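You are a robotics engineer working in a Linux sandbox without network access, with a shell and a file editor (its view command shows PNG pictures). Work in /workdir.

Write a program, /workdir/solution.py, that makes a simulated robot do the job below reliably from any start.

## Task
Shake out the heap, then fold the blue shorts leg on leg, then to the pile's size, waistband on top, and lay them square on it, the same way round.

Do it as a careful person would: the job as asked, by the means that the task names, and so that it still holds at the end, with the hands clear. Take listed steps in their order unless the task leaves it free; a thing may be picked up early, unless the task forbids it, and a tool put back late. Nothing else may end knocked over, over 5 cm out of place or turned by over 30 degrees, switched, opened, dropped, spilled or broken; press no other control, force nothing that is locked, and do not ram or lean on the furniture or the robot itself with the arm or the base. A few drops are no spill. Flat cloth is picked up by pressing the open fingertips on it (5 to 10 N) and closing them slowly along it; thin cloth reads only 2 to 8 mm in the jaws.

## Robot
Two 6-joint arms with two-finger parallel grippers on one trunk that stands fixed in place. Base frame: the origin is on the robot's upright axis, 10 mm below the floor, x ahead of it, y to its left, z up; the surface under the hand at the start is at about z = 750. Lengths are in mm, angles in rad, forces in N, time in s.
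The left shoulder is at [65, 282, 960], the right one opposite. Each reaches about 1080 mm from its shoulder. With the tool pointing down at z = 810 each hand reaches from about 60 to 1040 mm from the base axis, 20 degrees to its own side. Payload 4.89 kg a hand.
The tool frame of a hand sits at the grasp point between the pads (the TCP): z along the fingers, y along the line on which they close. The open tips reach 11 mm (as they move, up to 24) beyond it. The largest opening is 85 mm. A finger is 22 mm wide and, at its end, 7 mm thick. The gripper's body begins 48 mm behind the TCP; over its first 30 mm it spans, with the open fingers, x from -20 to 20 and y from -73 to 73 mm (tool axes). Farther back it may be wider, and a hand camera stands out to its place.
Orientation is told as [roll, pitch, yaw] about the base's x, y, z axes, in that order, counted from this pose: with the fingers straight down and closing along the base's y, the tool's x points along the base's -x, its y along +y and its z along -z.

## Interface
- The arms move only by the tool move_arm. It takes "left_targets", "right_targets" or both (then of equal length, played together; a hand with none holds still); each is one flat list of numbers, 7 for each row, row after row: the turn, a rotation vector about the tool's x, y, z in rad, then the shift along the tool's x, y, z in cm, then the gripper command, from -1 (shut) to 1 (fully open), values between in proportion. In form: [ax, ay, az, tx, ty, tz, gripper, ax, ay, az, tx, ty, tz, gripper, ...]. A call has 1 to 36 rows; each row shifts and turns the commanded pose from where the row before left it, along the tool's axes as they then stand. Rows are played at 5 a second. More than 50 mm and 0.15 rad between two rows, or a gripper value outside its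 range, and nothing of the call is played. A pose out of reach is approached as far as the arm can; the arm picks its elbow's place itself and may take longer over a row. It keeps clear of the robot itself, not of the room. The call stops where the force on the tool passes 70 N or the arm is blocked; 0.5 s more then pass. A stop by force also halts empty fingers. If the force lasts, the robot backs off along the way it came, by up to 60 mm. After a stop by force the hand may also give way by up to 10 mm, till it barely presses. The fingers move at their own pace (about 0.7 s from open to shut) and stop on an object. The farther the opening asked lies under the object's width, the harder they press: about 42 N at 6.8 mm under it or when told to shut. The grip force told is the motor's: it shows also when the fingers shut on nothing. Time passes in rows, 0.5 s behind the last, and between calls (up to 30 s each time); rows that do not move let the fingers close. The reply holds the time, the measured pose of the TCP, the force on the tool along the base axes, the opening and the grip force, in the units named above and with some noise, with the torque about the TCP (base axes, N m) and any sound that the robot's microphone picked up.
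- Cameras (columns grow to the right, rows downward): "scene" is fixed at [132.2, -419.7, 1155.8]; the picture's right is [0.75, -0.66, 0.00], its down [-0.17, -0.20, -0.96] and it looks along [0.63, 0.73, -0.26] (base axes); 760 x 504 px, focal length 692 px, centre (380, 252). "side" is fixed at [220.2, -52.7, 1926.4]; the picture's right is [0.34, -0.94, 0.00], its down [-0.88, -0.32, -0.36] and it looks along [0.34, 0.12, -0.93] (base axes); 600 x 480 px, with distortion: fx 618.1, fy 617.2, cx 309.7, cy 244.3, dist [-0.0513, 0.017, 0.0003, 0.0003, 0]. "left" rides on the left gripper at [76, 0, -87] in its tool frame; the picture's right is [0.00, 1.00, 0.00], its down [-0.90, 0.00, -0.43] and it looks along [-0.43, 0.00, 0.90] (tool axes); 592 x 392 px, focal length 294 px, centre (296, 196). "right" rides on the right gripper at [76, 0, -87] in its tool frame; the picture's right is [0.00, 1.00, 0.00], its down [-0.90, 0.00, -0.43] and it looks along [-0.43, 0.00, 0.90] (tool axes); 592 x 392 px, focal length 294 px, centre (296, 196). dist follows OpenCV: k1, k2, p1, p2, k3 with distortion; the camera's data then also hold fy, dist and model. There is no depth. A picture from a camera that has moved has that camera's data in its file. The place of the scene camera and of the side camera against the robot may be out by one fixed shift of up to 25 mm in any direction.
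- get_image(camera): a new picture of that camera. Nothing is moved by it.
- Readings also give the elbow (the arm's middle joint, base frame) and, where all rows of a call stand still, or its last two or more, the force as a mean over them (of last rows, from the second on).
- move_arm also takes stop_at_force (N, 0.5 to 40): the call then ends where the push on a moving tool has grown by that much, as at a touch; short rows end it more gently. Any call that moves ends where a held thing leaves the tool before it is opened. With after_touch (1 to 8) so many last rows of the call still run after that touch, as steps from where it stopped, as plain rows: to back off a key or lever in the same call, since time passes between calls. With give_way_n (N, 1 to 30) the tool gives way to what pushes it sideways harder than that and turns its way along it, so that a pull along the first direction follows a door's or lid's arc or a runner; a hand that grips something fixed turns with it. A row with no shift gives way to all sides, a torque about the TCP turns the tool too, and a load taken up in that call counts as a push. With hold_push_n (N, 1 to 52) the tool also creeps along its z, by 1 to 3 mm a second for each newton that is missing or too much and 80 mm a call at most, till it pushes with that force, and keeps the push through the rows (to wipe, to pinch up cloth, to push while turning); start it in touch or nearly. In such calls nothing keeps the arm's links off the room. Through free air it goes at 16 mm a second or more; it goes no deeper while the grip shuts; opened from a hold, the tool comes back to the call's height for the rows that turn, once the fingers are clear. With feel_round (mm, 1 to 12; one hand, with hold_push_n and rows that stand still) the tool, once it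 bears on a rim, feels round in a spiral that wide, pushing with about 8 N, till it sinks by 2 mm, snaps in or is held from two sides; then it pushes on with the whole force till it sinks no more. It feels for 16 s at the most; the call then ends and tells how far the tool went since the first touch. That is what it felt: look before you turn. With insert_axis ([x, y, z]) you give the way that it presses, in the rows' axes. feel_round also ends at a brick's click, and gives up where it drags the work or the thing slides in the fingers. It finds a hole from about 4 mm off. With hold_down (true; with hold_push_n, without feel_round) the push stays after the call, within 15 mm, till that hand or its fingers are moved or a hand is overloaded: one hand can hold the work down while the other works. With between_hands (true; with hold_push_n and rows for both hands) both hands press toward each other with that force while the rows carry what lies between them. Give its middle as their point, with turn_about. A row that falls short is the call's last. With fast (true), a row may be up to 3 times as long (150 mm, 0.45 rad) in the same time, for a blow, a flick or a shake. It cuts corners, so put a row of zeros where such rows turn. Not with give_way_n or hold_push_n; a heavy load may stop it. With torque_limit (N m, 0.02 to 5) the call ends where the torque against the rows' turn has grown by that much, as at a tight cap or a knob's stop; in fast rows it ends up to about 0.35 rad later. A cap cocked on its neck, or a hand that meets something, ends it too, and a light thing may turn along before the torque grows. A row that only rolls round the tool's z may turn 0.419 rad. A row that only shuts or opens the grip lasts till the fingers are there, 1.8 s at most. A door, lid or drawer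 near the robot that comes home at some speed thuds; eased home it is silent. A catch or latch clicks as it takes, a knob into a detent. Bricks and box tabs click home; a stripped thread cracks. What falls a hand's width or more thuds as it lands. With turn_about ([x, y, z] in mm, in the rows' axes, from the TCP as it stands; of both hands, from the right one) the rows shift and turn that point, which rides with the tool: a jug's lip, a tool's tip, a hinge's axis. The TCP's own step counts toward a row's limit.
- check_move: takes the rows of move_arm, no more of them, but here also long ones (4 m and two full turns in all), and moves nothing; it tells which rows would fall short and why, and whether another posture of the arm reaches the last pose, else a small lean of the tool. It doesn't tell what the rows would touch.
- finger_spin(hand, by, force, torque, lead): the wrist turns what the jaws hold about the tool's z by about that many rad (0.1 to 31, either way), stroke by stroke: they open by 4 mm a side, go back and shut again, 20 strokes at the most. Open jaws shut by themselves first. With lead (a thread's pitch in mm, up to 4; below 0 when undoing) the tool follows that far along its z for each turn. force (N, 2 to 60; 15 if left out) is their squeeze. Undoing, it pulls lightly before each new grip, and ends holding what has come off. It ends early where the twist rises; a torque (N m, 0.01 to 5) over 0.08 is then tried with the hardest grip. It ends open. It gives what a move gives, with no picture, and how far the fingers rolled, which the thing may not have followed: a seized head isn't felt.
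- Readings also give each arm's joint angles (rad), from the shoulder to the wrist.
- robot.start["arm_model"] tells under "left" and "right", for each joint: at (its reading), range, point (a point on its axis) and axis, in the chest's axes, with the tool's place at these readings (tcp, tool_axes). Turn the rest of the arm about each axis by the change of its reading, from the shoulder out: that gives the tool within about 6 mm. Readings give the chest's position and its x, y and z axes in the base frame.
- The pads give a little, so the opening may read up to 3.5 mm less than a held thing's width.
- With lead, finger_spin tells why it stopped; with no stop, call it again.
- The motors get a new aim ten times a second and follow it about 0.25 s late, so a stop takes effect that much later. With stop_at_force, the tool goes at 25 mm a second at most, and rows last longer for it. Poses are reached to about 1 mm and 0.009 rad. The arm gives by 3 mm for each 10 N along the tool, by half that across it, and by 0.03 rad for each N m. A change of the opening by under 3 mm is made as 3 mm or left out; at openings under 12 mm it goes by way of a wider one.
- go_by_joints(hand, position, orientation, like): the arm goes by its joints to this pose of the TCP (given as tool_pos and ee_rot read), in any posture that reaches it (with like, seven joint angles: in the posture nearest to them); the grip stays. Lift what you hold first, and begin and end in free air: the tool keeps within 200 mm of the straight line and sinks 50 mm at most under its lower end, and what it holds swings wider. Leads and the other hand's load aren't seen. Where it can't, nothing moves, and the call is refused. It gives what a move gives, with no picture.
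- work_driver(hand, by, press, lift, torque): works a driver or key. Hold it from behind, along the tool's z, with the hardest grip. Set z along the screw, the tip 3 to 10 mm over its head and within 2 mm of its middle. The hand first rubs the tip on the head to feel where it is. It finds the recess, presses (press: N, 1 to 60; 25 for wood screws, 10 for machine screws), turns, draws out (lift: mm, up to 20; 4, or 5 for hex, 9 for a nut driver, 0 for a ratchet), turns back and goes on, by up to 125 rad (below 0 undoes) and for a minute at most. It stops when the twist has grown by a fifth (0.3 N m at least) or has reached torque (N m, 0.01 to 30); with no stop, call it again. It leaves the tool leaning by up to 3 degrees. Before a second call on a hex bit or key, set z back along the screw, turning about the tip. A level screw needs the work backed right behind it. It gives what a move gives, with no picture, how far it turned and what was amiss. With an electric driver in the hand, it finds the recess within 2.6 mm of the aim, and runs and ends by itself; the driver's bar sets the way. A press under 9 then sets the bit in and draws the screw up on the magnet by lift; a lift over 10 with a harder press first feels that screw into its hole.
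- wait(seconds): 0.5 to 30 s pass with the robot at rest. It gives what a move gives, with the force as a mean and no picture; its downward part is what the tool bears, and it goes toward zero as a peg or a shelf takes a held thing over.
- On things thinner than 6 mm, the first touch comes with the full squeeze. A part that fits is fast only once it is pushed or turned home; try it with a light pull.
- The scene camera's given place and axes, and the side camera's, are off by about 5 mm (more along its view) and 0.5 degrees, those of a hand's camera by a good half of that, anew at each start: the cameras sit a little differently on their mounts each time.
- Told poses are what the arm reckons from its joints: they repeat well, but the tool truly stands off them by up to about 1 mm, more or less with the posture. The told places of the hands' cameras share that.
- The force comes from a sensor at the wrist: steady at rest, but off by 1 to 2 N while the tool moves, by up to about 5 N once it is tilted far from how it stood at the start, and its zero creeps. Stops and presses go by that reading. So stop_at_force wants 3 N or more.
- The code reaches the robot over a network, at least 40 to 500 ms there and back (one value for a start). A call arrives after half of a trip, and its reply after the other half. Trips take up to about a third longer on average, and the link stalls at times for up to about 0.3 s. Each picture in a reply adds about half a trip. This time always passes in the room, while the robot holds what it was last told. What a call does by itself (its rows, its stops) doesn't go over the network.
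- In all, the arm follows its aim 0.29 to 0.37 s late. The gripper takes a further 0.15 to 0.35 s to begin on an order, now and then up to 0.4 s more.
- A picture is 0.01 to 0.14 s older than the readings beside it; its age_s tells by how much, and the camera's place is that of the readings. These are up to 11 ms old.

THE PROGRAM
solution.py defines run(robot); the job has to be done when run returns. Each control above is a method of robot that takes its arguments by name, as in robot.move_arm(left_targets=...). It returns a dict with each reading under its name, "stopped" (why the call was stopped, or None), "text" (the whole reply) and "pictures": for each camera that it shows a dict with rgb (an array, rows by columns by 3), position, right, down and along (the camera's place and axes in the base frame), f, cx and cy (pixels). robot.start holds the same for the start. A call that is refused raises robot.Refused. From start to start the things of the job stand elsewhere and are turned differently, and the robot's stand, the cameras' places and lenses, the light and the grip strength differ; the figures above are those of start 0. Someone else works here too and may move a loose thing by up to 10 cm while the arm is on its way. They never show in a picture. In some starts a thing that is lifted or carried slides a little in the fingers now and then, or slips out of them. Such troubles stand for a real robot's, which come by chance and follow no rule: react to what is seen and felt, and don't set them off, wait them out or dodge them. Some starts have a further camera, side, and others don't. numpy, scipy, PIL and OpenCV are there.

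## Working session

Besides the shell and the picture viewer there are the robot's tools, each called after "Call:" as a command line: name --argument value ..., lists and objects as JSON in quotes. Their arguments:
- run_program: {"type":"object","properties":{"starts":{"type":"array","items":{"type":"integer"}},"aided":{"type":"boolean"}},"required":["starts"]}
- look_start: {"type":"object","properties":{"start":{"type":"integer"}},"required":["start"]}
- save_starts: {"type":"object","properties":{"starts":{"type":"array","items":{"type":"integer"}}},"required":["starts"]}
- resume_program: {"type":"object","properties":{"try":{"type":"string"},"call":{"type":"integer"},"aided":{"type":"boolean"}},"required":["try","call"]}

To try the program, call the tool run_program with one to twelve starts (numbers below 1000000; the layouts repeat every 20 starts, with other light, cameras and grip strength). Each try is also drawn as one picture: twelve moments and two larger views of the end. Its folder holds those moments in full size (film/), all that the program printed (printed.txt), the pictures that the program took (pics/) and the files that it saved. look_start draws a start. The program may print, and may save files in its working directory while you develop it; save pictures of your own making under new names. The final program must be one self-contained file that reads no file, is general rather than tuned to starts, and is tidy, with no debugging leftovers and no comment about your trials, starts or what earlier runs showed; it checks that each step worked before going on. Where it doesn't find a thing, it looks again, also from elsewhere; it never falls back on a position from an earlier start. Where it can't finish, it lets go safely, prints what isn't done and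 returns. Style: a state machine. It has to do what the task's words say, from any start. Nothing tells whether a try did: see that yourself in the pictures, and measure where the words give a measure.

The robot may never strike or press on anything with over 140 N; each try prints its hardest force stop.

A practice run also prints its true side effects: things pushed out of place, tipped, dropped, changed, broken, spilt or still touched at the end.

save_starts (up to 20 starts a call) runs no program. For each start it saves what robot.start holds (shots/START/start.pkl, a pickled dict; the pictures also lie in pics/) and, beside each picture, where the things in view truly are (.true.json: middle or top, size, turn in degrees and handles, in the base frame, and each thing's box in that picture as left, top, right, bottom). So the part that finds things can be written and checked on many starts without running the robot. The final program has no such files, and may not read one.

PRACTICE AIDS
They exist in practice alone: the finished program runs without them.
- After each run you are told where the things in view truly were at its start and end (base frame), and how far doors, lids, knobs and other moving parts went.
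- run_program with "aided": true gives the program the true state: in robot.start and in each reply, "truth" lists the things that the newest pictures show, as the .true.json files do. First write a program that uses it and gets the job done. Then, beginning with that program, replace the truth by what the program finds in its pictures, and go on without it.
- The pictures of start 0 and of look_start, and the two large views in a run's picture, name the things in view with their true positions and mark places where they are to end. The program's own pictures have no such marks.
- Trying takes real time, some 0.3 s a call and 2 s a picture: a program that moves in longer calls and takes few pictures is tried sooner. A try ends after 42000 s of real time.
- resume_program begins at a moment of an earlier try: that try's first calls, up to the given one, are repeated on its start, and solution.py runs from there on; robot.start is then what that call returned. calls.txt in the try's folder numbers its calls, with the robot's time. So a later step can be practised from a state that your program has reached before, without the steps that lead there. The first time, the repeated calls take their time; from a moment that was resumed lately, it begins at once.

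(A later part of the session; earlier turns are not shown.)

```bash
cd /workdir; cat dev/p/60_job.py dev/p/70_run.py dev/hook.py
```

```text
# ------------------------------------------------------------------ the job

# Places as (u, v).  Cloth is shaken only where it would fall on the table.
SHAKING_PLACE = np.array([250.0, 730.0])
# Where each hand alone shakes the shorts, and from where to where it trails them out.
TRAILS = (((260, 760), (150, 830), (620, 440)), ((260, 680), (150, 590), (620, 920)))
PAIR_HEIGHT, SINGLE_HEIGHT = 560, 730
LONGEST_SPAN = 680
MOST_STEPS = 150


class State(enum.Enum):
    SURVEY = "the table and the pile are not found"
    INSPECT = "the shorts are not shaken out"
    TAKE_CORNER = "the shorts are not picked up"
    TRAIL_OUT = "the shorts are not drawn out"
    TAKE_TAIL = "the shorts are not held by two corners"
    SPREAD_BY_HEMS = "the shorts are not spread out"
    SPREAD_BY_WAIST = "the shorts do not lie flat"
    SMOOTH = "the shorts are not smooth"
    FOLD_LEGS = "the shorts are not folded leg on leg"
    FOLD_ONTO_PILE = "the shorts are not folded onto the pile"
    SQUARE_UP = "the shorts do not lie square on the pile"
    RECOVER = "the shorts got away"
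    DONE = "nothing"


def drape(start, end, high, low, power=2.0):
    """Places and heights along which hanging cloth settles with its tail trailing behind."""
    shares = np.linspace(0, 1, 8)
    heights = high * (1 - shares * (1 - (low / high) ** power)) ** (1 / power)
    return list(zip(start + np.outer(shares, end - start), heights))


def outward(ring, place, arm=45):
    i, k = np.argmin(distance(ring, place)), int(arm / CELL)
    return -left_of(unit(unit(ring[(i + k) % len(ring)] - ring[i]) - unit(ring[i - k] - ring[i])))


def corner_near(ring, place, out, reach=80):
    """The point of an outline near a place that stands out farthest in a direction."""
    gaps = distance(ring, place)
    near = ring[gaps < max(reach, gaps.min() + 5)]
    return near[np.argmax(near @ out)]


def edges_at(own, s):
    """The left and right edge of an outline, in a pattern's frame, so far down from the waist."""
    gaps = np.abs(own[:, 0] - s)
    level = own[gaps < gaps.min() + 6, 1]
    return level.min(), level.max()


class Job:
    """The state machine: each state has a method of its name that returns the next state."""

    def __init__(self, robot):
        self.arms = Handler(robot)
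        self.room = self.pile = self.pile_height = None
        self.views = self.region = self.ring = self.frame = None
        self.just_spread = False
        self.misses = self.regrips = 0

    def run(self):
        state = State.SURVEY
        for _ in range(MOST_STEPS):
            if state is State.DONE:
                return
            state = self.step(state)

    def step(self, state):
        try:
            return getattr(self, state.name.lower())()
        except (Trouble, self.arms.robot.Refused) as trouble:
            self.fault = trouble
            return State.RECOVER if self.pile else State.SURVEY

    def see_shorts(self, height=3):
        for shift in ((0, 0, 0), (-80, 0, 60), (60, 60, 0)):
            self.views = self.arms.look(LOOKOUT + np.r_[shift, 0, 0, 0])
            self.region = cloth_region(self.views, self.room.z + height)
            if self.region.sum() * CELL ** 2 > 5000:
                self.ring = outline(self.region)
                return
        raise Trouble("the shorts are not to be seen")

    def survey(self):
        arms = self.arms
        back = arms.pose.copy()
        back[:, :3] = np.c_[LOOKOUT[:, :2] + (30, 0), back[:, 2] + 20]
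        arms.play(glide([arms.pose, back, LOOKOUT], 70), (OPEN, OPEN))
        views = arms.views()
        arms.room = find_room(views, 745)
        self.room = arms.room = find_room(views, arms.touch(1, arms.room.xy(130, 880), 22))
        self.pile_height = 42
        self.pile, _ = find_pile(views[0], self.room, self.room.z + self.pile_height)
        return State.INSPECT

    def recover(self):
        """Open the hands that lost the cloth; a hand that still has it starts over."""
        arms = self.arms
        keep = arms.holding()[-1:]
        others = [i for i in arms.shut if i not in keep]
        if others:
            arms.let_go(others, 60, rise=60 * (arms.pose[others, 2] < self.room.z + 150))
        return State.TRAIL_OUT if keep else State.INSPECT

    def inspect(self):
        self.see_shorts()
        turns = self.room.yaw + np.arange(6) * np.pi / 3
        (flat, flatness), (vee, likeness) = (fit_pattern(p, self.region, turns) for p in (WHOLE, VEE))
        self.frame = flat if flatness > likeness else vee
        log('FIT flat %.2f vee %.2f' % (flatness, likeness), self.room.uv(self.frame.origin), wrap(self.frame.angle - self.room.yaw))
        if flatness > 0.7 and abs(wrap(flat.angle - self.room.yaw)) < 0.3:
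            return State.SMOOTH
        if max(flatness, likeness) > 0.43 and 300 < distance(*self.waist_corners()) < 410:
            return State.SPREAD_BY_WAIST
        return State.TAKE_CORNER

    def waist_corners(self):
        frame = self.frame
        return [corner_near(self.ring, frame.at((0, side * WAIST)), frame.up + 0.6 * side * frame.right)
                for side in (-1, 1)]

    def grips_at(self, tip):
        """The two ways to pinch a tip of the outline, farther in after each miss."""
        out = outward(self.ring, tip)
        place = tip - (18 + 16 * (self.misses % 4)) * out
        place -= self.room.axes[0] * max(self.room.uv(place)[0] - 660, 0)
        return [waypoint(place, 10, across) for across in (left_of(out), out)]

    def pinch(self, *args, **options):
        self.misses += 1
        self.arms.pinch(*args, **options)
        self.misses = 0

    def trail_ways(self, i, grip):
        """The ways of one hand from its grip up to where it shakes, and on along its trail."""
        shaking, start, end = (self.room.xy(*p) for p in TRAILS[i])
        u, v = self.room.uv(grip)
        halfway = self.room.xy(np.clip(u, 220, 320), (v + TRAILS[i][0][1]) / 2)
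        turn = (bearing(end - start) + np.pi / 2 - grip[3]) % np.pi
        return [{i: [grip, waypoint(grip, max(grip[2], 130), heading(grip[3])),
                     waypoint(halfway, max(grip[2], 330), heading(grip[3] + by / 2)),
                     *(waypoint(*step, heading(grip[3] + by)) for step in
                       [(shaking, SINGLE_HEIGHT), *drape(start, end, SINGLE_HEIGHT - 20, 230, 1.6)])]}
                for by in (turn, turn - np.pi)]

    def take_corner(self):
        """Pinch a tip of the heap: the one that hung lowest, or else the one farthest out."""
        reach = (-self.room.uv(self.ring)[:, 0] if self.just_spread
                 else distance(self.ring, self.ring.mean(0)))
        self.just_spread, self.regrips = False, 0
        grips = self.grips_at(self.ring[np.argmax(reach)])
        hands, keys = self.arms.plan([way for i in (0, 1) for grip in grips for way in self.trail_ways(i, grip)])
        self.pinch(hands, keys[0], 60, hover=140)
        return State.TRAIL_OUT

    def trail_out(self):
        """Shake the shorts from one hand and trail them out, so that the lowest corner lies free."""
        arms = self.arms
        i, = arms.shut
        _, keys = arms.plan(self.trail_ways(i, arms.where(i)))
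        arms.carry(keys[1:4], 65, 0.22)
        arms.shake()
        arms.carry(keys[4:5], 30)
        arms.carry(keys[5:], 48, 0.2, ramp=6)
        return State.TAKE_TAIL

    def lift_way(self, left, right):
        """The way of both hands from their grips up to the shaking place, side by side."""
        turn = wrap(bearing(self.room.axes[1]) - bearing(right - left))
        middle, top = (left + right)[:2] / 2, self.room.xy(*SHAKING_PLACE)
        return {i: [waypoint(middle + (top - middle) * k + turned(grip[:2] - middle, turn * k),
                             max(grip[2], height), heading(grip[3] + turn * k))
                    for k, height in ((0, 0), (0, 110), (0.6, 280), (1, PAIR_HEIGHT))]
                for i, grip in enumerate((left, right))}

    def take_tail(self):
        """With the free hand take the corner that hung lowest."""
        arms = self.arms
        i, = arms.shut
        self.see_shorts()
        behind = self.ring[(self.ring - arms.pose[i, :2]) @ (self.room.xy(*TRAILS[i][1]) - arms.pose[i, :2]) > 0]
        if not len(behind):
            raise Trouble("the tail of the shorts is not to be seen")
        tail = behind[np.argmax(distance(behind, arms.pose[i]))]
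        log('TAIL', self.room.uv(tail), distance(tail, arms.pose[i]))
        pairs = [(arms.where(i), grip)[::1 - 2 * i] for grip in self.grips_at(tail)]
        _, keys = arms.plan([self.lift_way(*pair) for pair in pairs])
        self.pinch([1 - i], keys[0], 60)
        arms.carry(keys[1:], 60, 0.2)
        span = arms.stretch(LONGEST_SPAN)
        log('SPAN', span)
        self.regrips += 1
        if span > 630 - 15 * self.regrips:
            return State.SPREAD_BY_HEMS
        arms.let_go([i], 60, rise=0)
        return State.TRAIL_OUT

    def side_by_side(self, xy, height, span, lean=0.0):
        """Both hands a span apart across the table, turned as they are."""
        ahead, right = self.room.axes
        return np.array([[*xy + side * span / 2 * right, self.room.z + height, yaw,
                          *left_of(turned(lean * ahead, -yaw))]
                         for side, yaw in zip((-1, 1), self.arms.pose[:, 3])])

    def spread_by_hems(self):
        """Shake the shorts between two corners and lay them down with the waist toward the robot."""
        arms, room = self.arms, self.room
        taut = distance(*arms.pose)
        slack = 2 * np.sqrt((taut / 2) ** 2 - 175 ** 2)
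        arms.carry([self.side_by_side(room.xy(*SHAKING_PLACE), PAIR_HEIGHT, taut - 45)])
        arms.shake()
        keys = [self.side_by_side(*step, slack) for step in drape(room.xy(60, 760), room.xy(600, 700), 470, 20)]
        arms.carry(keys[:1])
        arms.carry(keys[1:], ramp=6)
        arms.let_go([0, 1])
        self.just_spread = True
        return State.INSPECT

    def spread_by_waist(self):
        """Lift the shorts by both ends of the waistband, shake them and lay them flat."""
        arms, room, frame = self.arms, self.room, self.frame
        self.just_spread, self.regrips = False, 0
        grips = [waypoint(corner - 12 * frame.up - 16 * side * frame.right, 10, frame.up)
                 for side, corner in zip((-1, 1), self.waist_corners())]
        hands, keys = arms.plan([self.lift_way(*sorted(grips, key=lambda grip: room.uv(grip)[1]))])
        self.pinch(hands, keys[0], 50)
        arms.carry(keys[1:], 60, 0.2)
        span = arms.stretch(2 * WAIST + 30) - 8
        log('SPAN', span)
        if not 2 * WAIST - 100 < span < 2 * WAIST + 10:
            raise Trouble("the corners were not those of the waistband")
        arms.carry([self.side_by_side(room.xy(*SHAKING_PLACE), PAIR_HEIGHT, span)])
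        arms.shake()
        lane = np.clip(room.uv(self.pile.at([(0, HEM), (280, HEM)]))[:, 1].max() + HEM + 55, 725, 772)
        keys = [self.side_by_side(xy, height, span, 0.5 * max(1 - height / 200, 0))
                for xy, height in drape(room.xy(-20, lane), room.xy(530, lane), LENGTH, 30)]
        keys.append(self.side_by_side(room.xy(550, lane), 12, span, 0.6))
        arms.carry(keys[:1])
        arms.carry(keys[1:], ramp=6)
        arms.let_go(hands, 35, 35 * room.axes[0])
        return State.INSPECT

    def smooth(self):
        frame = self.frame
        self.arms.slide([frame.at([(70, side * 110), (-15, side * 215)]) for side in (-1, 1)], press=2, width=30)
        self.see_shorts()
        self.frame, share = fit_pattern(WHOLE, self.region, [frame.angle])
        log('FIT', share)
        return State.FOLD_LEGS

    def fold_legs(self):
        """Carry the left edge, by waist and hem, over onto the right one."""
        arms, frame = self.arms, self.frame
        own, tracks = frame.own(self.ring), []
        for s in (LENGTH - 35, 35):
            left, right = edges_at(own, s)
            radius = (right - 18 - left - 10) / 2
            tracks.append([waypoint(frame.at((s, left + 10 + radius * (1 - np.cos(k)))),
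                                    10 + 4 * k + 0.62 * radius * np.sin(k), frame.right,
                                    frame.right * 0.5 * (k / np.pi) ** 2) for k in np.linspace(0, np.pi, 9)])
        hands, keys = arms.plan(by_any_hands(*tracks))
        self.pinch(hands, keys[0], 50)
        arms.carry(keys[1:], 40)
        arms.let_go(hands, 30, 35 * frame.right)
        return State.FOLD_ONTO_PILE

    def fold_onto_pile(self):
        arms, top = self.arms, self.pile_height
        self.see_shorts(8)
        self.pile, _ = find_pile(self.views[0], self.room, self.room.z + top)
        pile = self.pile
        frame, share = fit_pattern(HALF, self.region, [self.frame.angle])
        log('FIT', share)
        profile = [(frame, 275, 14, 0), (frame, 250, 150, 0), (frame, 200, 350, 0), (pile, 0, top + 310, 0),
                   *((pile, s[0], top + h, 0.6 * max(1 - h / 160, 0))
                     for s, h in drape(np.array([-20.0]), np.array([245.0]), 280, 16))]
        hands, keys = arms.plan([{i: [waypoint(on.at((s, w)), height, on.up, -lean * on.up)
                                      for on, s, height, lean in profile] for i, w in enumerate((30, 195))}])
        self.pinch(hands, keys[0], OPEN, press=10)
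        arms.carry(keys[1:5], 40)
        arms.robot.get_image(camera="scene")
        arms.carry(keys[5:], 25)
        arms.let_go(hands, 45, -30 * pile.up)
        return State.SQUARE_UP

    def square_up(self):
        self.see_shorts(self.pile_height + 15)
        self.arms.robot.get_image(camera="scene")
        own = self.pile.own(self.ring)
        log('PACKET', own.min(0), own.max(0))
        return State.DONE


def run(robot):
    Job(robot).run()
# ---- development hooks
import time, pickle, os, traceback
_LOG=open('log.txt','a'); _T0=time.time(); _S={'truth':None,'n':0,'calls':0,'all':{}}
def log(*a):
    print(*a,file=_LOG); _LOG.flush()
np.set_printoptions(precision=2,suppress=True,linewidth=200)
class Spy:
    def __init__(s,robot): s._r=robot; s.start=robot.start; s.Refused=robot.Refused; s._t(robot.start)
    def _t(s,rep):
        for t in rep.get('truth') or []:
            if t['name']=='blue shorts': _S['truth']=t
    def move_arm(s,**k):
        rep=s._r.move_arm(**k); s._t(rep); _S['calls']+=1
        n=max(len(v) for a,v in k.items() if 'targets' in a)//7
        t=_S['truth']
        log('#%d t%.1f w%d n%d %s %s'%(_S['calls'],rep['time'],time.time()-_T0,n,{a:v for a,v in k.items() if 'targets' not in a} or '',('STOP '+rep['stopped'][:70]) if rep['stopped'] else ''),
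            *['| %s %s F%s o%.1f'%(h[0],np.round(rep[h+'_tool_pos']).astype(int).tolist(),rep[h+'_contact_force'],rep[h+'_opening']) for h in HANDS if h+'_targets' in k],
            *[l[:120] for l in rep['text'].split('\n') if not l.startswith(('time','left_','right_','chest','left joints','right joints','stopped'))])
        if t and t!=_S.get('was'): _S['was']=t; log('      T',np.array(t['own_corners']+[t['neck']]).astype(int).tolist(),t['lies_open'],t['top_z'])
        return rep
    def get_image(s,**k):
        rep=s._r.get_image(**k); s._t(rep); _S['calls']+=1; return rep
    def __getattr__(s,n):
        _S['calls']+=1
        return getattr(s._r,n)
_views=Handler.views
def _spy_views(self,hands=HANDS):
    V=_views(self,hands); _S['n']+=1
    pickle.dump(dict(views=[dict(position=v.origin,right=v.axes[0],down=v.axes[1],along=v.axes[2],f=v.f,cx=v.centre[0]+.5,cy=v.centre[1]+.5,png=cv2.imencode('.png',v.rgb.astype(np.uint8))[1]) for v in V],hands=hands,
        poses=np.array([self.measured(h) for h in HANDS]),room=self.room and (self.room.corner,self.room.yaw,self.room.z),truth=_S['truth'],call=_S['calls']),open('look%02d.pkl'%_S['n'],'wb'))
    log('LOOK',_S['n'],'call',_S['calls'])
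    return V
Handler.views=_spy_views
def guarded(fn):
    def run(robot):
        try: fn(Spy(robot))
        except Exception:
            log(traceback.format_exc()); print(traceback.format_exc()[-250:])
    return run
LIMIT=75*60
_step=Job.step
def _spy_step(self,state):
    if time.time()-_T0>LIMIT and not self.arms.shut and state.name in('TAKE_CORNER','SURVEY') or time.time()-_T0>LIMIT+1500 and state.name=='TRAIL_OUT': log('TIMEUP'); print('dev time up'); return State.DONE
    log('STATE',state.name); self.fault=None
    nxt=_step(self,state)
    if self.fault is not None:
        log('TROUBLE',self.fault,'@',[f.name for f in traceback.extract_tb(self.fault.__traceback__)][1:])
        _S['bad']=_S.get('bad',0)+1
        if _S['bad']>12: print('dev: too many troubles'); return State.DONE
    return nxt
Job.step=_spy_step
run=guarded(run)
```

```bash
cd /workdir; cat dev/lib.py dev/fake.py; cat dev/t8.py dev/t10.py dev/t9.py
```

```text
import glob,json,sys,pickle,time
sys.path.insert(0,'/workdir/dev')
from vis import load
from mont import mont
for f in sorted(glob.glob('/workdir/dev/p/*.py')): exec(compile(open(f).read(),f,'exec'))
np.set_printoptions(precision=2,suppress=True,linewidth=170)
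def pose_from_cam(c):
    A=np.array([[0,1,0],[-.9028,0,-.43],[-.43,0,.9028]])
    R=np.array([c['right'],c['down'],c['along']]).T@A
    p=c['position']-R@np.array([76.4,0,-86.6]); T=Rotation.from_matrix(R@TOOL_DOWN); yaw=wrap(2*np.arctan2(*T.as_quat()[2:]))
    return np.r_[p,yaw,(Rotation.from_rotvec(-yaw*UP)*T).as_rotvec()[:2]]
def up(im): return np.ascontiguousarray(np.clip(im,0,255).astype(np.uint8)[::-1,::-1,::-1])
def px(xy): c=cell_of(xy); return (int(round(GRID.shape[1]-1-c[1])),int(round(GRID.shape[0]-1-c[0])))
def read_look(f):
    d=pickle.load(open(f,'rb'))
    for v in d['views']: v['rgb']=cv2.imdecode(v['png'],1)
    d['V']=[View(v,h,d['poses']) for v,h in zip(d['views'],d['hands'])]
    d['R']=Room(*d['room']) if d['room'] else None
    return d
def uvmap(view,R,h,u0,u1,v0,v1,s=1.0,grid=0,gain=1.0):
    """picture in room axes: far up, left left"""
    U,V=np.meshgrid(np.arange(u1,u0,-s),np.arange(v0,v1,s),indexing='ij')
    P=np.dstack([R.xy(U,V),np.full(U.shape,R.z+h)])
    im=cv2.remap(view.rgb,view.project(P).astype(np.float32),None,cv2.INTER_CUBIC)
    im=np.ascontiguousarray(np.clip(im*gain,0,255).astype(np.uint8)[...,::-1])
    if grid:
        for u in range(int(np.ceil(u0/grid))*grid,int(u1),grid):
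            for v in range(int(np.ceil(v0/grid))*grid,int(v1),grid):
                cv2.drawMarker(im,(int((v-v0)/s),int((u1-u)/s)),(0,255,255),0,5)
            cv2.putText(im,str(u),(0,int((u1-u)/s)),0,.35,(0,0,0))
        for v in range(int(np.ceil(v0/grid))*grid,int(v1),grid): cv2.putText(im,str(v),(int((v-v0)/s),10),0,.35,(0,0,0))
    return im
def why(R,pose):
    n=len(RADII); names=[]
    for h in 'LR': names+=[h+' strain '+s for s in('far','near','radius','sing','yaw')]+[f'{h} room {i}' for i in range(n)]+[f'{h} table {i}' for i in range(n-4)]+[f'{h} self {i}' for i in range(7)]
    names+=[f'mutual {i}' for i in range(n)]
    c=crowding(R,pose); return [(names[i],int(c[i])) for i in np.argsort(-c)[:3] if c[i]>1]
def log(*a): pass
"""kinematic stand-in for the robot: replays stored survey pictures, to catch code errors"""
import sys,glob,pickle,os,json,numpy as np
sys.path.insert(0,'/workdir/dev')
from vis import load
from scipy.spatial.transform import Rotation as Rt
R0=np.diag([-1.,1,-1])
class Fake:
    class Refused(Exception): pass
    def __init__(s,st,pics=None):
        s.start=pickle.load(open(f'/workdir/shots/{st%20}/start.pkl','rb')); s.st=st; s.t=0; s.pics=pics
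        s.start['truth']=json.load(open(f'/workdir/shots/{st%20}/pics/000_side.true.json'))['things']
        s.p={h:np.array(s.start[h+'_tool_pos']) for h in('left','right')}; s.R={h:R0.copy() for h in s.p}; s.o={h:85 for h in s.p}
    def move_arm(s,**k):
        r=dict(stopped=None,text=''); n=0
        for h in s.p:
            rows=np.array(k.get(h+'_targets',[])).reshape(-1,7); n=max(n,len(rows)); assert len(rows)<=36
            m=3 if k.get('fast') else 1
            assert not(k.get('fast') and 'hold_push_n' in k)
            for w in rows:
                assert np.linalg.norm(w[:3])<=.15*m and np.linalg.norm(w[3:6])<=5*m and abs(w[6])<=1,w
                s.p[h]=s.p[h]+s.R[h]@w[3:6]*10; s.R[h]=s.R[h]@Rt.from_rotvec(w[:3]).as_matrix(); s.o[h]=max(4,(w[6]+1)*42.5)
                if 'stop_at_force' in k and (s.p[h][2]<756 or len(rows)<9): r['stopped']='the force on the tool changed'; break
            b=np.array([60,420 if h=='left' else -420]); a=np.arctan2(*(s.p[h][:2]-b)[::-1])
            r.update({h+'_tool_pos':s.p[h].tolist(),h+'_ee_rot':Rt.from_matrix(s.R[h]@R0).as_euler('xyz').tolist(),h+'_contact_force':[0,0,0],h+'_mean force':[0,0,0],h+'_opening':s.o[h],h+'_finger_force':0,h+'_joint angles':[-a if h=='left' else a]})
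        s.t+=n*.2+.8; r['time']=s.t
        return r
    def get_image(s,camera):
        if s.pics: return dict(pictures={camera:s.pics(s,camera)})
        f=sorted(glob.glob(f'/workdir/runs/003_start{s.st}/pics/*{camera}.png')); return dict(pictures={camera:load(f[min(1,len(f)-1)])})
if __name__=='__main__':
    os.makedirs('/tmp/fk',exist_ok=True); os.chdir('/tmp/fk'); os.system('rm -f /tmp/fk/*')
    looks=[a for a in sys.argv[1:] if a.endswith('pkl')]
    def pics(s,camera):
        import cv2
        if camera=='scene': return None
        if s.t!=getattr(s,'seen',None): s.k=getattr(s,'k',-1)+1; s.seen=s.t
        d=pickle.load(open('/workdir/'+looks[min(max(getattr(s,'k',0),0),len(looks)-1)],'rb')); v=d['views'][camera=='right']; v['rgb']=cv2.imdecode(v['png'],1); return v
    for st in [a for a in sys.argv[1:] if a.isdigit()]:
        G={}; exec(compile(open('/workdir/solution.py').read(),'/workdir/solution.py','exec'),G); f=Fake(int(st),pics if looks else None); G['run'](f); print(st,'t',round(f.t))
from lib import *
import fake
def log(*a): pass
rooms=pickle.load(open('rooms.pkl','rb'))
print(type(rooms))
for k,r in (rooms.items() if isinstance(rooms,dict) else enumerate(rooms)):
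    f=fake.Fake(0); J=Job(f); R=J.room=J.arms.room=Room(*r); A=J.arms; out=[]
    for i in (0,1):
      for tail in (60,300):
        A.grip[:]=85; A.travel(LOOKOUT) if 0 else None
        A.play(glide([A.pose,LOOKOUT],40)); st='plan'; t=time.time()
        try:
            hands,keys=A.plan([w for c in R.axes for w in J.trail_ways(i,waypoint(R.xy(400,650),10,c))]); A.pinch(hands,keys[0],60); st='trail'
            J.trail_out(); st='look'; lean=np.linalg.norm(keys[:,i,4:],axis=-1).max()
            A.views=lambda h:[]; A.look()
            a,b=(R.xy(*p) for p in TRAILS[i][1:]); d=unit(b-a); st='tail'
            _,keys=A.plan([J.lift_way(*(A.where(i),waypoint(a+tail*d,10,c))[::1-2*i]) for c in (d,left_of(d))]); st='pinch'
            A.pinch([1-i],keys[0],60); st='lift'; A.carry(keys[1:],60,.2); st='stretch'; A.stretch(680); st='spread'; J.spread_by_hems()
            out.append('ok %.1f %.0fs'%(lean,time.time()-t))
        except Trouble as e: out.append(st+':'+str(e)[-14:])
    print(k,out)
from lib import *
import fake
def log(*a): pass
rooms={k%20:r for k,r in pickle.load(open('rooms.pkl','rb')).items()}
for s in range(40,52): rooms[s%20]=read_look(f'../runs/009_start{s}/look02.pkl')['room']
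pickle.dump(rooms,open('rooms.pkl','wb'))
class Ok(Exception): pass
for k,r in sorted(rooms.items()):
    f=fake.Fake(0); J=Job(f); R=J.room=J.arms.room=Room(*r); A=J.arms; out=''
    def stop(hands,st,*a,**k): raise Ok(np.abs(st[hands,4:]).max())
    J.pinch=stop
    for v in (720,750,780,810):
        for u in (500,530,560,590):
            J.frame=Frame(*R.xy(u,v),R.yaw); J.ring=outline(filled(J.frame.at(WHOLE)))
            try: J.fold_legs()
            except Ok as e: out+=str(int(e.args[0]*10))
            except Trouble: out+='-'
        out+=' '
    print(k,R.corner.round(),round(R.yaw,2),out)
from lib import *
A=cv2.contourArea(WHOLE.astype(np.float32)); border=along_line(np.r_[WHOLE,WHOLE[:1]],10)
for f in sorted(glob.glob('../runs/009_start*/look*.pkl')+glob.glob('../runs/010_start*/look*.pkl')):
    d=pickle.load(open(f,'rb'))
    if len(d['views'])<2 or not d['room'] or d['truth']['lies_open']<.35: continue
    d=read_look(f); R=d['R']; m=cloth_region(d['V'],R.z+3)
    if m.sum()<1000: continue
    ring=outline(m); W=find_waistband(ring,m); T=np.array(d['truth']['own_corners'])[2:]
    if W is None and (distance(*T)<300): continue
    s=f[17:19]+'/'+f[-6:-4]+' '+('none' if W is None else '%d %d,%d'%(distance(*W),*[distance(T,w).min() for w in W]))
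    F,sh=fit_pattern(WHOLE,m,[R.yaw])
    if sh>.4 and abs(wrap(F.angle-R.yaw))<.3 and W is not None and distance(F.origin,sum(W)/2)<60:
        g=sample(signed_distance(m),F.at(border)); s+=' FLAT %.2f a%.2f o%.2f g%d,%d'%(sh,m.sum()*4/A,d['truth']['lies_open'],g.min(),g.max())
    print(s,end=' | ')
```

```bash
cd /workdir; ls runs | tail -30; cat dev/brief.py dev/grips.py dev/packs.py dev/looks.py dev/mont.py; cat dev/t11.py
```

```text
004_start27
004_start28
005_start28
006_start28
007_start28
008_start28
009_start40
009_start41
009_start42
009_start43
009_start44
009_start45
009_start46
009_start47
009_start48
009_start49
009_start50
009_start51
010_start52
010_start53
010_start54
010_start55
010_start56
010_start57
010_start58
010_start59
010_start60
010_start61
010_start62
010_start64
"""brief.py logs...: one line per action with jaw openings"""
import sys,re
for f in sys.argv[1:]:
    print('\n==',f.split('/')[-2],end='')
    for l in open(f):
        if l.startswith('#'):
            o=[float(x) for x in re.findall(r' o([\d.]+)',l)]
            key=[x>0 for x in o if x<25]
            if min(o)<25 and ('hold_push' in l or not all(key) or 'STOP' in l and 'stop_at' not in l or 'stop_at' in l): print(' '+('P' if 'hold_push' in l else '')+'/'.join('%.1f'%x for x in o if x<25)+('!' if 'STOP' in l and 'stop_at' not in l else ''),end='')
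        elif l.startswith('LOOK'): print(" L"+l.split()[1],end='')
        elif l.startswith("STATE"): print(("\n " if l.split()[1] in("INSPECT",) else " |")+"".join(w[0] for w in l.split()[1].lower().split("_")),end=""); last=None
        elif l[:4].isupper() and l[0]!=' ': print(' '+re.sub(r'(\.\d\d)\d+',r'\1',l.split('[')[0].strip())[:70],end='')
"""which corners each stretch held (truth): H hem, W waist + distance"""
import sys,re,json,numpy as np
for f in sys.argv[1:]:
    L=open(f).read().split('\n'); print('\n'+f.split('start')[1][:-8],end=' '); st=''
    for k,l in enumerate(L):
        if l.startswith('STATE'):
            st=l.split()[1]
            if st=='SPREAD_BY_HEMS': print('->',end='')
        if l.startswith('FIT flat'): print('[%s/%s]'%(l.split()[2][1:],l.split()[4][1:]),end=' ')
        if 'stop_at' in l and st=='TAKE_TAIL' and L[k+1].strip().startswith('T'):
            T=np.array(json.loads(L[k+1][L[k+1].index('['):L[k+1].rindex(']')+1]))[:4]; s=''
            for p in re.findall(r'\| . (\[.*?\])',l):
                d=np.linalg.norm(T-json.loads(p),axis=1); s+='HHWW'[d.argmin()]+str(int(d.min()/10))+'+'*int((d<60).sum()>1)
            print(s+':'+L[k+2][5:8],end=' ')
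"""packs.py OUT COLS W dirs/pkls: last look at the pile, with the pile's outline, plus the scene crop"""
from lib import *
def pile_of(d):
    l=read_look(d+'/look02.pkl'); return find_pile(l['V'][0],l['R'],l['R'].z+42)[0]
def true_pile(st):
    T=[t for f in glob.glob(f'/workdir/shots/{st%20}/pics/*.true.json') for t in json.load(open(f))['things'] if t['name']=='folded shorts']
    t=max(T,key=lambda t:t['centre'][2]); a=np.radians(t['yaw']+90); return Frame(*np.array(t['centre'][:2])-Frame(0,0,a).at((133.5,154)),a)
def pack(f,scene=None):
    st=int(f.split('start')[1].split('/')[0].split('_')[0]); G=true_pile(st); d=read_look(f); R=d['R']; v=d['V'][0]
    S,W=np.mgrid[-70:350:1.1,-70:400:1.1]; P=np.dstack([G.at(np.dstack([S,W])),np.full(S.shape,R.z+52)])
    g=np.median(v.rgb[v.blue()][:,2])
    im=np.ascontiguousarray(np.clip(cv2.remap(v.rgb,v.project(P).astype(np.float32),None,cv2.INTER_CUBIC)*165/g,0,255).astype(np.uint8)[...,::-1])
    cv2.polylines(im,[((PACKET[:,::-1]+70)/1.1).astype(np.int32)],True,(0,255,255))
    t=d['truth']
    if t:
        for p,c in zip(t['own_corners']+[t['neck']],[(0,255,0)]*2+[(0,0,255)]*2+[(255,0,255)]): cv2.circle(im,((G.own(np.array(p[:2]))[::-1]+70)/1.1).astype(int).tolist(),4,c,1)
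        cv2.putText(im,'h %d'%(t['top_z']-R.z-42),(340,15),0,.55,(0,0,255),2)
    return im
def side(f,h=60):
    st=int(f.split('start')[1].split('/')[0].split('_')[0]); G=true_pile(st); c=load(f)
    p=np.array([c['right'],c['down'],c['along']])@(np.r_[G.at((133,154)),742+h]-c['position']); x,y=c['cx']+c['f']*p[0]/p[2],c['cy']+c['f']*p[1]/p[2]; r=240*c['f']/p[2]
    return cv2.resize(cv2.getRectSubPix(np.ascontiguousarray(c['rgb'][...,::-1]).astype(np.uint8),(int(2*r),int(r)),(x,y)),(428,214),interpolation=cv2.INTER_CUBIC)
if __name__=='__main__':
    ims=[]
    for a in sys.argv[4:]:
        if a.endswith('pkl'): ims.append(pack(a))
        elif a.endswith('png'): ims.append(side(a))
        else:
            im=pack(sorted(glob.glob(a+'/look*.pkl'))[-1]); sc=sorted(glob.glob(a+'/pics/*scene.png'))
            ims.append(np.vstack([im,side(sc[-1])]) if sc else im)
    mont(ims,sys.argv[1],int(sys.argv[2]),int(sys.argv[3]),[a.split('runs/')[1].replace('_start','_').replace('look','').replace('.pkl','') for a in sys.argv[4:]])
"""looks.py OUT COLS WIDTH files...: top views of saved looks with truth marks"""
from lib import *
def read_look(f):
    d=pickle.load(open(f,'rb'))
    for v in d['views']: v['rgb']=cv2.imdecode(v['png'],1)
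    d['V']=[View(v,h,d['poses']) for v,h in zip(d['views'],d['hands'])]
    d['R']=Room(*d['room']) if d['room'] else None
    return d
def top(d,marks=True,z=None):
    z=z or (d['R'].z if d['R'] else 745)+4; V=d['V']
    V=sorted(V,key=lambda v:-cv2.Laplacian(cv2.GaussianBlur(v.rgb,(0,0),.7),-1).std())
    im=V[0].plan(z)
    if len(V)>1: im=np.where(V[0].shows(z)[...,None],im,V[1].plan(z))
    im=up(255*(np.clip(im,0,255)/255)**.8)
    t=d['truth']
    if t and marks:
        for p,c in zip(t['own_corners']+[t['neck']],[(0,255,0)]*2+[(0,0,255)]*2+[(255,0,255)]): cv2.circle(im,px(p),4,c,1)
    return im
def crop(im): return im[40:450,160:660]
if __name__=='__main__':
    fs=sys.argv[4:]
    mont([crop(top(read_look(f))) for f in fs],sys.argv[1],int(sys.argv[2]),int(sys.argv[3]),[f.split('start')[1].replace('look','')[:-4] for f in fs])
import sys,cv2,numpy as np,os
def mont(files,out,cols=2,w=None,labels=None):
    ims=[cv2.imread(f) if isinstance(f,str) else f for f in files]
    w=w or max(i.shape[1] for i in ims)
    ims=[cv2.resize(i,(w,int(i.shape[0]*w/i.shape[1])),interpolation=cv2.INTER_CUBIC if w>i.shape[1] else cv2.INTER_AREA) for i in ims]
    h=max(i.shape[0] for i in ims)
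    o=np.zeros((h*((len(ims)+cols-1)//cols),w*cols,3),np.uint8)
    for k,i in enumerate(ims):
        i=i.copy()
        t=labels[k] if labels else (os.path.basename(files[k])[:-4] if isinstance(files[k],str) else str(k))
        cv2.putText(i,t,(3,14),0,.5,(0,0,0),3); cv2.putText(i,t,(3,14),0,.5,(0,255,255),1)
        o[k//cols*h:k//cols*h+i.shape[0],k%cols*w:k%cols*w+w]=i
    cv2.imwrite(out,o)
if __name__=='__main__':
    mont(sys.argv[4:],sys.argv[1],int(sys.argv[2]),int(sys.argv[3]))
from lib import *
def things(l):
    o={}
    for f in glob.glob(f'/workdir/shots/{l}/pics/*.true.json'):
        for t in json.load(open(f))['things']:
            if 'centre' in t: o[t['name']+('H' if t['centre'][2]>1300 else '')]=t
    return o
for d in sorted(glob.glob('../runs/009*')+glob.glob('../runs/010*'),key=lambda d:int(d.split('start')[1])%20):
    s=int(d.split('start')[1]); L=read_look(d+'/look02.pkl'); z=L['R'].z; T=things(s%20); out=[]
    for V in (L['V'],L['V'][:1]):
        R=find_room(V,z); out+=[R.corner.round(),round(R.yaw,3)]
    R=find_room(L['V'],z)
    print(s%20,s,*out,*[(k[-7:],R.uv(np.array(T[k]['centre'])).round().tolist(),T[k].get('yaw') if k[-1]=='H' else '') for k in ('letter box door of flat 7','work boardH') if k in T])
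```

```bash
cd /workdir/dev; python3 packs.py ../v/a.png 5 380 ../runs/010_start{52,53,56,57,58,59,60,62,64}; python3 brief.py ../runs/010_start*/log.txt | cut -c1-260; python3 grips.py ../runs/010_start*/log.txt
```

```text
== 010_start52 |s L1
 i L2 FIT flat 0.18 vee 0.23 |tc P10.1 |to |tt L3 TAIL P7.3 3.5/7.7 SPAN 444.99 |to |tt L4 TAIL P3.1 3.5/3.1 SPAN 563.44 |to |tt L5 TAIL P6.6 4.9/3.1 SPAN 630.79 |sbh 0.0/3.1 TROUBLE the cloth slipped out of the fingers @ |r |to |tt L6 TAIL P3.1 2.8/3.1 SPAN 6
 i L7 FIT flat 0.35 vee 0.35 |tc P5.9 |to |tt L8 TAIL P6.3 5.2/2.4 SPAN 621.18 |sbh
 i L9 FIT flat 0.50 vee 0.69 |sbw P5.9/8.8 3.8/8.0 SPAN 331.76
 i L10 FIT flat 0.80 vee 0.60 |s L11 FIT 0.77 |fl P6.3/5.9 |fop L12 FIT 0.82 P10.1/10.8 |su L13 PACKET
== 010_start53 |s L1
 i L2 FIT flat 0.19 vee 0.23 |tc P6.1 |to |tt L3 TAIL P5.3 4.9/5.7 SPAN 530.71 |to |tt L4 TAIL P4.2 4.9/4.2 SPAN 528.74 |to |tt L5 TAIL P4.2 4.2/4.2 SPAN 580.82 |to |tt L6 TAIL P4.9 3.4/4.9 SPAN 593.62 |sbh
 i L7 FIT flat 0.50 vee 0.66 |sbw P4.9/4.6 4.9/4.2 SPAN 328.69
 i L8 FIT flat 0.77 vee 0.65 |s L9 FIT 0.72 |fl P4.2/8.7 |fop L10 FIT 0.79 P10.3/8.4 |su L11 PACKET
== 010_start54 |s L1
 i L2 FIT flat 0.14 vee 0.17 |tc P7.5 |to |tt L3 TAIL P5.1 4.8/6.9 SPAN 468.30 |to |tt L4 TAIL P4.5 4.8/3.9 SPAN 515.19 |to |tt L5 TAIL P6.3 5.7/3.9 SPAN 544.55 |to |tt L6 TAIL P4.8 5.7/4.8 SPAN 491.21 |to |tt L7 TAIL P6.0 3.9/4.8 SPAN 561.38 |sbh
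 i L8 FIT flat 0.46 vee 0.65 |sbw P8.4/3.6 3.9/3.6 SPAN 333.05
 i L9 FIT flat 0.90 vee 0.66 |s L10 FIT 0.86 |fl P3.9/4.5 |fop L11 FIT 0.90 P7.2/6.9 6.9/6.3! TROUBLE stopped in row 27 (left hand): the arm was blocked (forearm on |r |to |tt L12 L13 L14 TROUBLE the shorts are not to be seen @ |r |to |tt L15 L16 L17 TROUBLE t
== 010_start55 |s L1
 i L2 FIT flat 0.18 vee 0.21 |tc P8.1 |to |tt L3 TAIL P5.2 5.2/5.9 SPAN 435.98 |to |tt L4 TAIL P6.3 5.2/6.3 SPAN 530.99 |to 0.0 TROUBLE the cloth slipped out of the fingers @ |r
 i L5 FIT flat 0.29 vee 0.30 |tc TROUBLE the arms have no room for the move @ |r
 i L6 FIT flat 0.30 vee 0.30 |tc TROUBLE the arms have no room for the move @ |r
 i L7 FIT flat 0.29 vee 0.30 |tc TROUBLE the arms have no room for the move @ |r
 i L8 FIT flat 0.30 vee 0.30 |tc TROUBLE the arms have no room for the move @ |r
 i L9 FIT flat 0.29 vee 0.30 |tc TROUBLE the arms have no room for the move @ |r
 i L10 FIT flat 0.29 vee 0.30 |tc TROUBLE the arms have no room for the move @ |r
 i L11 FIT flat 0.29 vee 0.30 |tc TROUBLE the arms have no room for the move @ |r
 i L12 FIT flat 0.29 vee 0.30 |tc TROUBLE the arms have no room for the move @ |r
 i L13 FIT flat 0.30 vee 0.30 |tc TROUBLE the arms have no room for the move @ |r
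 i L14 FIT flat 0.29 vee 0.30 |tc TROUBLE the arms have no room for the move @ |r
 i L15 FIT flat 0.29 vee 0.30 |tc TROUBLE the arms have no room for the move @ |r
 i L16 FIT flat 0.29 vee 0.30 |tc TROUBLE the arms have no room for the move @
== 010_start56 |s L1
 i L2 FIT flat 0.19 vee 0.23 |tc P5.1 |to |tt L3 TAIL P4.4 4.1/4.8 SPAN 567.81 |to |tt L4 TAIL P7.1 4.1/6.1 SPAN 506.51 |to |tt L5 TAIL P8.5 3.1/6.1 SPAN 567.45 |to |tt L6 TAIL P8.2 3.1/6.5 SPAN 540.72 |to |tt L7 TAIL P3.7 3.7/6.1 SPAN 546.45 |to |tt L8 TAIL P
 i L9 FIT flat 0.51 vee 0.70 |sbw P4.1/7.1 4.1/4.8 SPAN 298.24
 i L10 FIT flat 0.58 vee 0.46 |sbw P11.6/8.2 9.9/5.1 SPAN 314.24
 i L11 FIT flat 0.54 vee 0.40 |sbw P6.5/4.4 5.1/4.1 SPAN 296.20
 i L12 FIT flat 0.60 vee 0.42 |sbw P7.1/8.2 6.1/4.1 SPAN 299.46
 i L13 FIT flat 0.63 vee 0.42 |sbw P7.1/10.9 6.5/10.5 SPAN 301.95
 i L14 FIT flat 0.43 vee 0.37 |tc P9.9 |to |tt L15 TAIL P5.4 3.1/6.1 SPAN 614.13 |to |tt L16 TAIL P4.8 3.1/3.7 SPAN 632.58 |sbh
 i L17 FIT flat 0.45 vee 0.70 |sbw P11.2/6.5 10.5/4.8 SPAN 278.23
 i L18 FIT flat 0.47 vee 0.37 |sbw P8.2/3.7 4.4/3.1 SPAN 301.88
 i L19 FIT flat 0.64 vee 0.49 |sbw P3.7/4.4 3.1/4.1 SPAN 310.14
 i L20 FIT flat 0.75 vee 0.57 |s L21 FIT 0.69 |fl P4.1/7.1 |fop L22 FIT 0.94 P8.5/11.9 |su L23 PACKET
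== 010_start57 |s L1
 i L2 FIT flat 0.15 vee 0.17 |tc P8.0 |to |tt L3 TAIL P7.2 6.8/6.4 SPAN 465.23 |to |tt L4 TAIL P3.6 6.4/3.2 SPAN 530.57 |to |tt L5 TAIL P7.6 6.8/3.2 SPAN 513.15 |to |tt L6 TAIL P5.2 6.8/4.8 SPAN 578.94 |sbh
 i L7 FIT flat 0.50 vee 0.55 |sbw P5.2/3.6 5.2/3.6 SPAN 312.35
 i L8 FIT flat 0.70 vee 0.55 |sbw P10.4/7.2 4.4/6.8 SPAN 322.15
 i L9 FIT flat 0.74 vee 0.63 |s L10 FIT 0.65 |fl P6.4/4.0 |fop L11 FIT 0.86 P10.4/7.2 |su L12 PACKET
== 010_start58 |s L1
 i L2 FIT flat 0.18 vee 0.20 |tc P8.4 |to |tt L3 TAIL P6.8 3.6/7.6 SPAN 450.14 |to |tt L4 TAIL P6.4 3.2/4.4 SPAN 587.16 |to |tt L5 TAIL P7.6 6.4/4.4 SPAN 503.53 |to |tt L6 TAIL P7.6 6.0/3.2 SPAN 539.63 |to |tt L7 TAIL P3.2 3.2/3.2 SPAN 535.22 |to |tt L8 TAIL P
 i L9 FIT flat 0.43 vee 0.47 |sbw P8.0/4.0 7.2/3.6 SPAN 325.16
 i L10 FIT flat 0.66 vee 0.51 |sbw P9.2/6.8 8.0/4.8 SPAN 323.65
 i L11 FIT flat 0.66 vee 0.54 |sbw P4.8/7.2 4.8/6.4 SPAN 320.61
 i L12 FIT flat 0.66 vee 0.62 |sbw P4.4/9.6 4.4/9.6 SPAN 325.95
 i L13 FIT flat 0.71 vee 0.65 |s L14 FIT 0.82 |fl P4.4/6.8 |fop L15 FIT 0.87 P7.6/6.8 |su L16 PACKET
== 010_start59 |s L1
 i L2 FIT flat 0.18 vee 0.23 |tc P4.7 |to |tt L3 TAIL P6.8 3.6/4.7 SPAN 586.26 |to |tt L4 TAIL P8.1 3.6/7.3 SPAN 582.70 |to |tt L5 TAIL P2.9 2.9/4.7 SPAN 623.14 |sbh
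 i L6 FIT flat 0.44 vee 0.52 |sbw P4.4/6.0 4.4/3.6 SPAN 330.73
 i L7 FIT flat 0.70 vee 0.57 |sbw P6.8/4.4 6.5/4.4 SPAN 331.20
 i L8 FIT flat 0.78 vee 0.63 |s L9 FIT 0.79 |fl P9.9/8.3 |fop L10 FIT 0.91 TROUBLE the arms have no room for the move @ |r
 i L11 FIT flat 0.47 vee 0.27 |tc P7.5 |to |tt L12 TAIL P7.5 5.7/3.6 SPAN 487.12 |to |tt L13 TAIL P4.7 5.2/4.7 SPAN 587.78 |to |tt L14 TAIL P7.5 6.5/4.7 SPAN 553.78 |to |tt L15 TAIL P4.7 4.7/4.7 SPAN 572.50 |sbh
 i L16 FIT flat 0.46 vee 0.56 |sbw P4.4/9.9 4.4/4.7 SPAN 319.66
 i L17 FIT flat 0.85 vee 0.57 |s L18 FIT 0.92 |fl P3.1/7.5 |fop L19 FIT 0.82 P7.5/8.3 |su L20 PACKET
== 010_start60 |s L1
 i L2 FIT flat 0.19 vee 0.20 |tc P7.9 |to |tt L3 TAIL P5.9 4.8/7.7 SPAN 389.35 |to |tt L4 TAIL P4.0 4.4/4.0 SPAN 579.47 |to |tt L5 TAIL P4.8 4.4/3.5 SPAN 523.02 |to |tt L6 TAIL P4.4 4.0/4.4 SPAN 516.62 |to |tt L7 TAIL P7.7 6.8/4.4 SPAN 542.22 |to |tt L8 TAIL P
 i L10 FIT flat 0.33 vee 0.36 |tc P4.8 |to |tt L11 TAIL P5.3 5.3/4.8 SPAN 545.38 |to |tt L12 TAIL P5.5 3.3/5.3 SPAN 540.79 |to |tt L13 TAIL P5.9 5.5/5.3 SPAN 530.71 |to |tt L14 TAIL P5.9 3.5/3.5 SPAN 550.18 |to |tt L15 TAIL P4.0 4.0/3.5 SPAN 632.60 |sbh
 i L16 FIT flat 0.63 vee 0.72 |sbw P8.8/6.8 2.9/4.8 SPAN 321.34
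 i L17 FIT flat 0.79 vee 0.55 |s L18 FIT 0.87 |fl P4.4/6.8 |fop L19 FIT 0.89 P9.7/9.9 |su L20 PACKET
== 010_start61 |s L1
 i L2 FIT flat 0.14 vee 0.17 |tc P3.5 |to |tt L3 TAIL TROUBLE the arms have no room for the move @ |r |to |tt L4 TAIL P10.8 8.1/3.5 SPAN 301.02 |to TROUBLE the arms have no room for the move @ |r |to TROUBLE the arms have no room for the move @ |r |to TROUBLE 
== 010_start62 |s L1
 i L2 FIT flat 0.18 vee 0.23 |tc P6.4 |to |tt L3 TAIL P3.6 4.4/3.6 SPAN 552.70 |to |tt L4 TAIL P3.6 3.2/3.6 SPAN 650.64 |sbh
 i L5 FIT flat 0.37 vee 0.39 |tc P6.0 |to |tt L6 TAIL P4.4 4.8/2.8 SPAN 510.03 |to |tt L7 TAIL P6.4 6.0/2.8 SPAN 510.82 |to |tt L8 TAIL P4.0 6.0/3.6 SPAN 588.81 |sbh
 i L9 FIT flat 0.32 vee 0.32 |tc P4.4 |to |tt L10 TAIL P7.6 3.2/5.6 SPAN 559.10 |to |tt L11 TAIL P7.2 6.4/5.2 SPAN 535.30 |to |tt L12 TAIL P4.8 5.2/4.8 SPAN 553.33 |to |tt L13 TAIL P5.2 4.8/3.2 SPAN 587.99 |sbh
 i L14 FIT flat 0.45 vee 0.55 |sbw P7.2/7.2 6.4/6.4 SPAN 321.35
 i L15 FIT flat 0.71 vee 0.46 |s L16 FIT 0.63 |fl P6.4/2.8 |fop L17 FIT 0.68 P8.8/10.4 |su L18 PACKET
== 010_start64 |s L1
 i L2 FIT flat 0.16 vee 0.17 |tc P8.3 |to |tt L3 TAIL P6.8 3.2/7.2 SPAN 373.66 |to |tt L4 TAIL P5.0 2.9/4.7 SPAN 607.22 |sbh
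 i L5 FIT flat 0.28 vee 0.28 |tc P3.6 |to |tt L6 TAIL P7.2 4.0/3.6 SPAN 537.05 |to |tt L7 TAIL P4.3 4.0/4.3 SPAN 620.70 |sbh
 i L8 FIT flat 0.63 vee 0.68 |sbw P10.4/4.0 10.4/4.0 SPAN 324.17
 i L9 FIT flat 0.68 vee 0.53 |sbw P4.3/7.9 4.3/7.2 SPAN 335.93
 i L10 FIT flat 0.84 vee 0.60 |s L11 FIT 0.83 |fl P6.5/7.9 |fop L12 FIT 0.92 P8.3/9.7 |su L13 PACKET

52 [.18/.23] H12H11:444 H10H0:563 H62H0:630 ->W2H0:617 ->[.35/.35] H15H2:621 ->[.50/.69] [.80/.60] 
53 [.19/.23] H5W13:530 H6H3:528 H2H3:580 H2H2:593 ->[.50/.66] [.77/.65] 
54 [.14/.17] H6W1:468 H6H3:515 W3H2:544 W3H1:491 H14H1:561 ->[.46/.65] [.90/.66] 
55 [.18/.21] H5W13:435 H5H3:530 [.29/.30] [.30/.30] [.29/.30] [.30/.30] [.29/.30] [.29/.30] [.29/.30] [.29/.30] [.30/.30] [.29/.30] [.29/.30] [.29/.30] 
56 [.19/.23] H8W13:567 H8W2:506 H1W2:567 H1H2:540 H0H2:546 H0H1:638 ->[.51/.70] [.58/.46] [.54/.40] [.60/.42] [.63/.42] [.43/.37] H1W2:614 H1H1:632 ->[.45/.70] [.47/.37] [.64/.49] [.75/.57] 
57 [.15/.17] H11W1:465 H11H7:530 H13H8:513 H13H1:578 ->[.50/.55] [.70/.55] [.74/.63] 
58 [.18/.20] H5W10:450 H6W2:587 H4W2:503 H4H8:539 H11H7:535 H11H1:572 ->[.43/.47] [.66/.51] [.66/.54] [.66/.62] [.71/.65] 
59 [.18/.23] H5W13:586 H5H5:582 H2H4:623 ->[.44/.52] [.70/.57] [.78/.63] [.47/.27] H4W16:487 H4H3:587 H10H3:553 H10H0:572 ->[.46/.56] [.85/.57] 
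60 [.19/.20] W10H13:389 W10H2:579 H9H2:523 H9W1:516 H2W1:542 H3H3:515 H3H4:544 ->[.33/.36] H1W2:545 H1H3:540 H13H3:530 H12H1:550 H1H1:632 ->[.63/.72] [.79/.55] 
61 [.14/.17] W8H22:301 
62 [.18/.23] W13H2:552 H2H2:650 ->[.37/.39] W3H10:510 H1H10:510 H1W3:588 ->[.32/.32] H5H3:559 H3H3:535 H3H10:553 H2H10:587 ->[.45/.55] [.71/.46] 
64 [.16/.17] W11W1:373 W12H3:607 ->[.28/.28] H1H1:537 H1H2:620 ->[.63/.68] [.68/.53] [.84/.60] 
```

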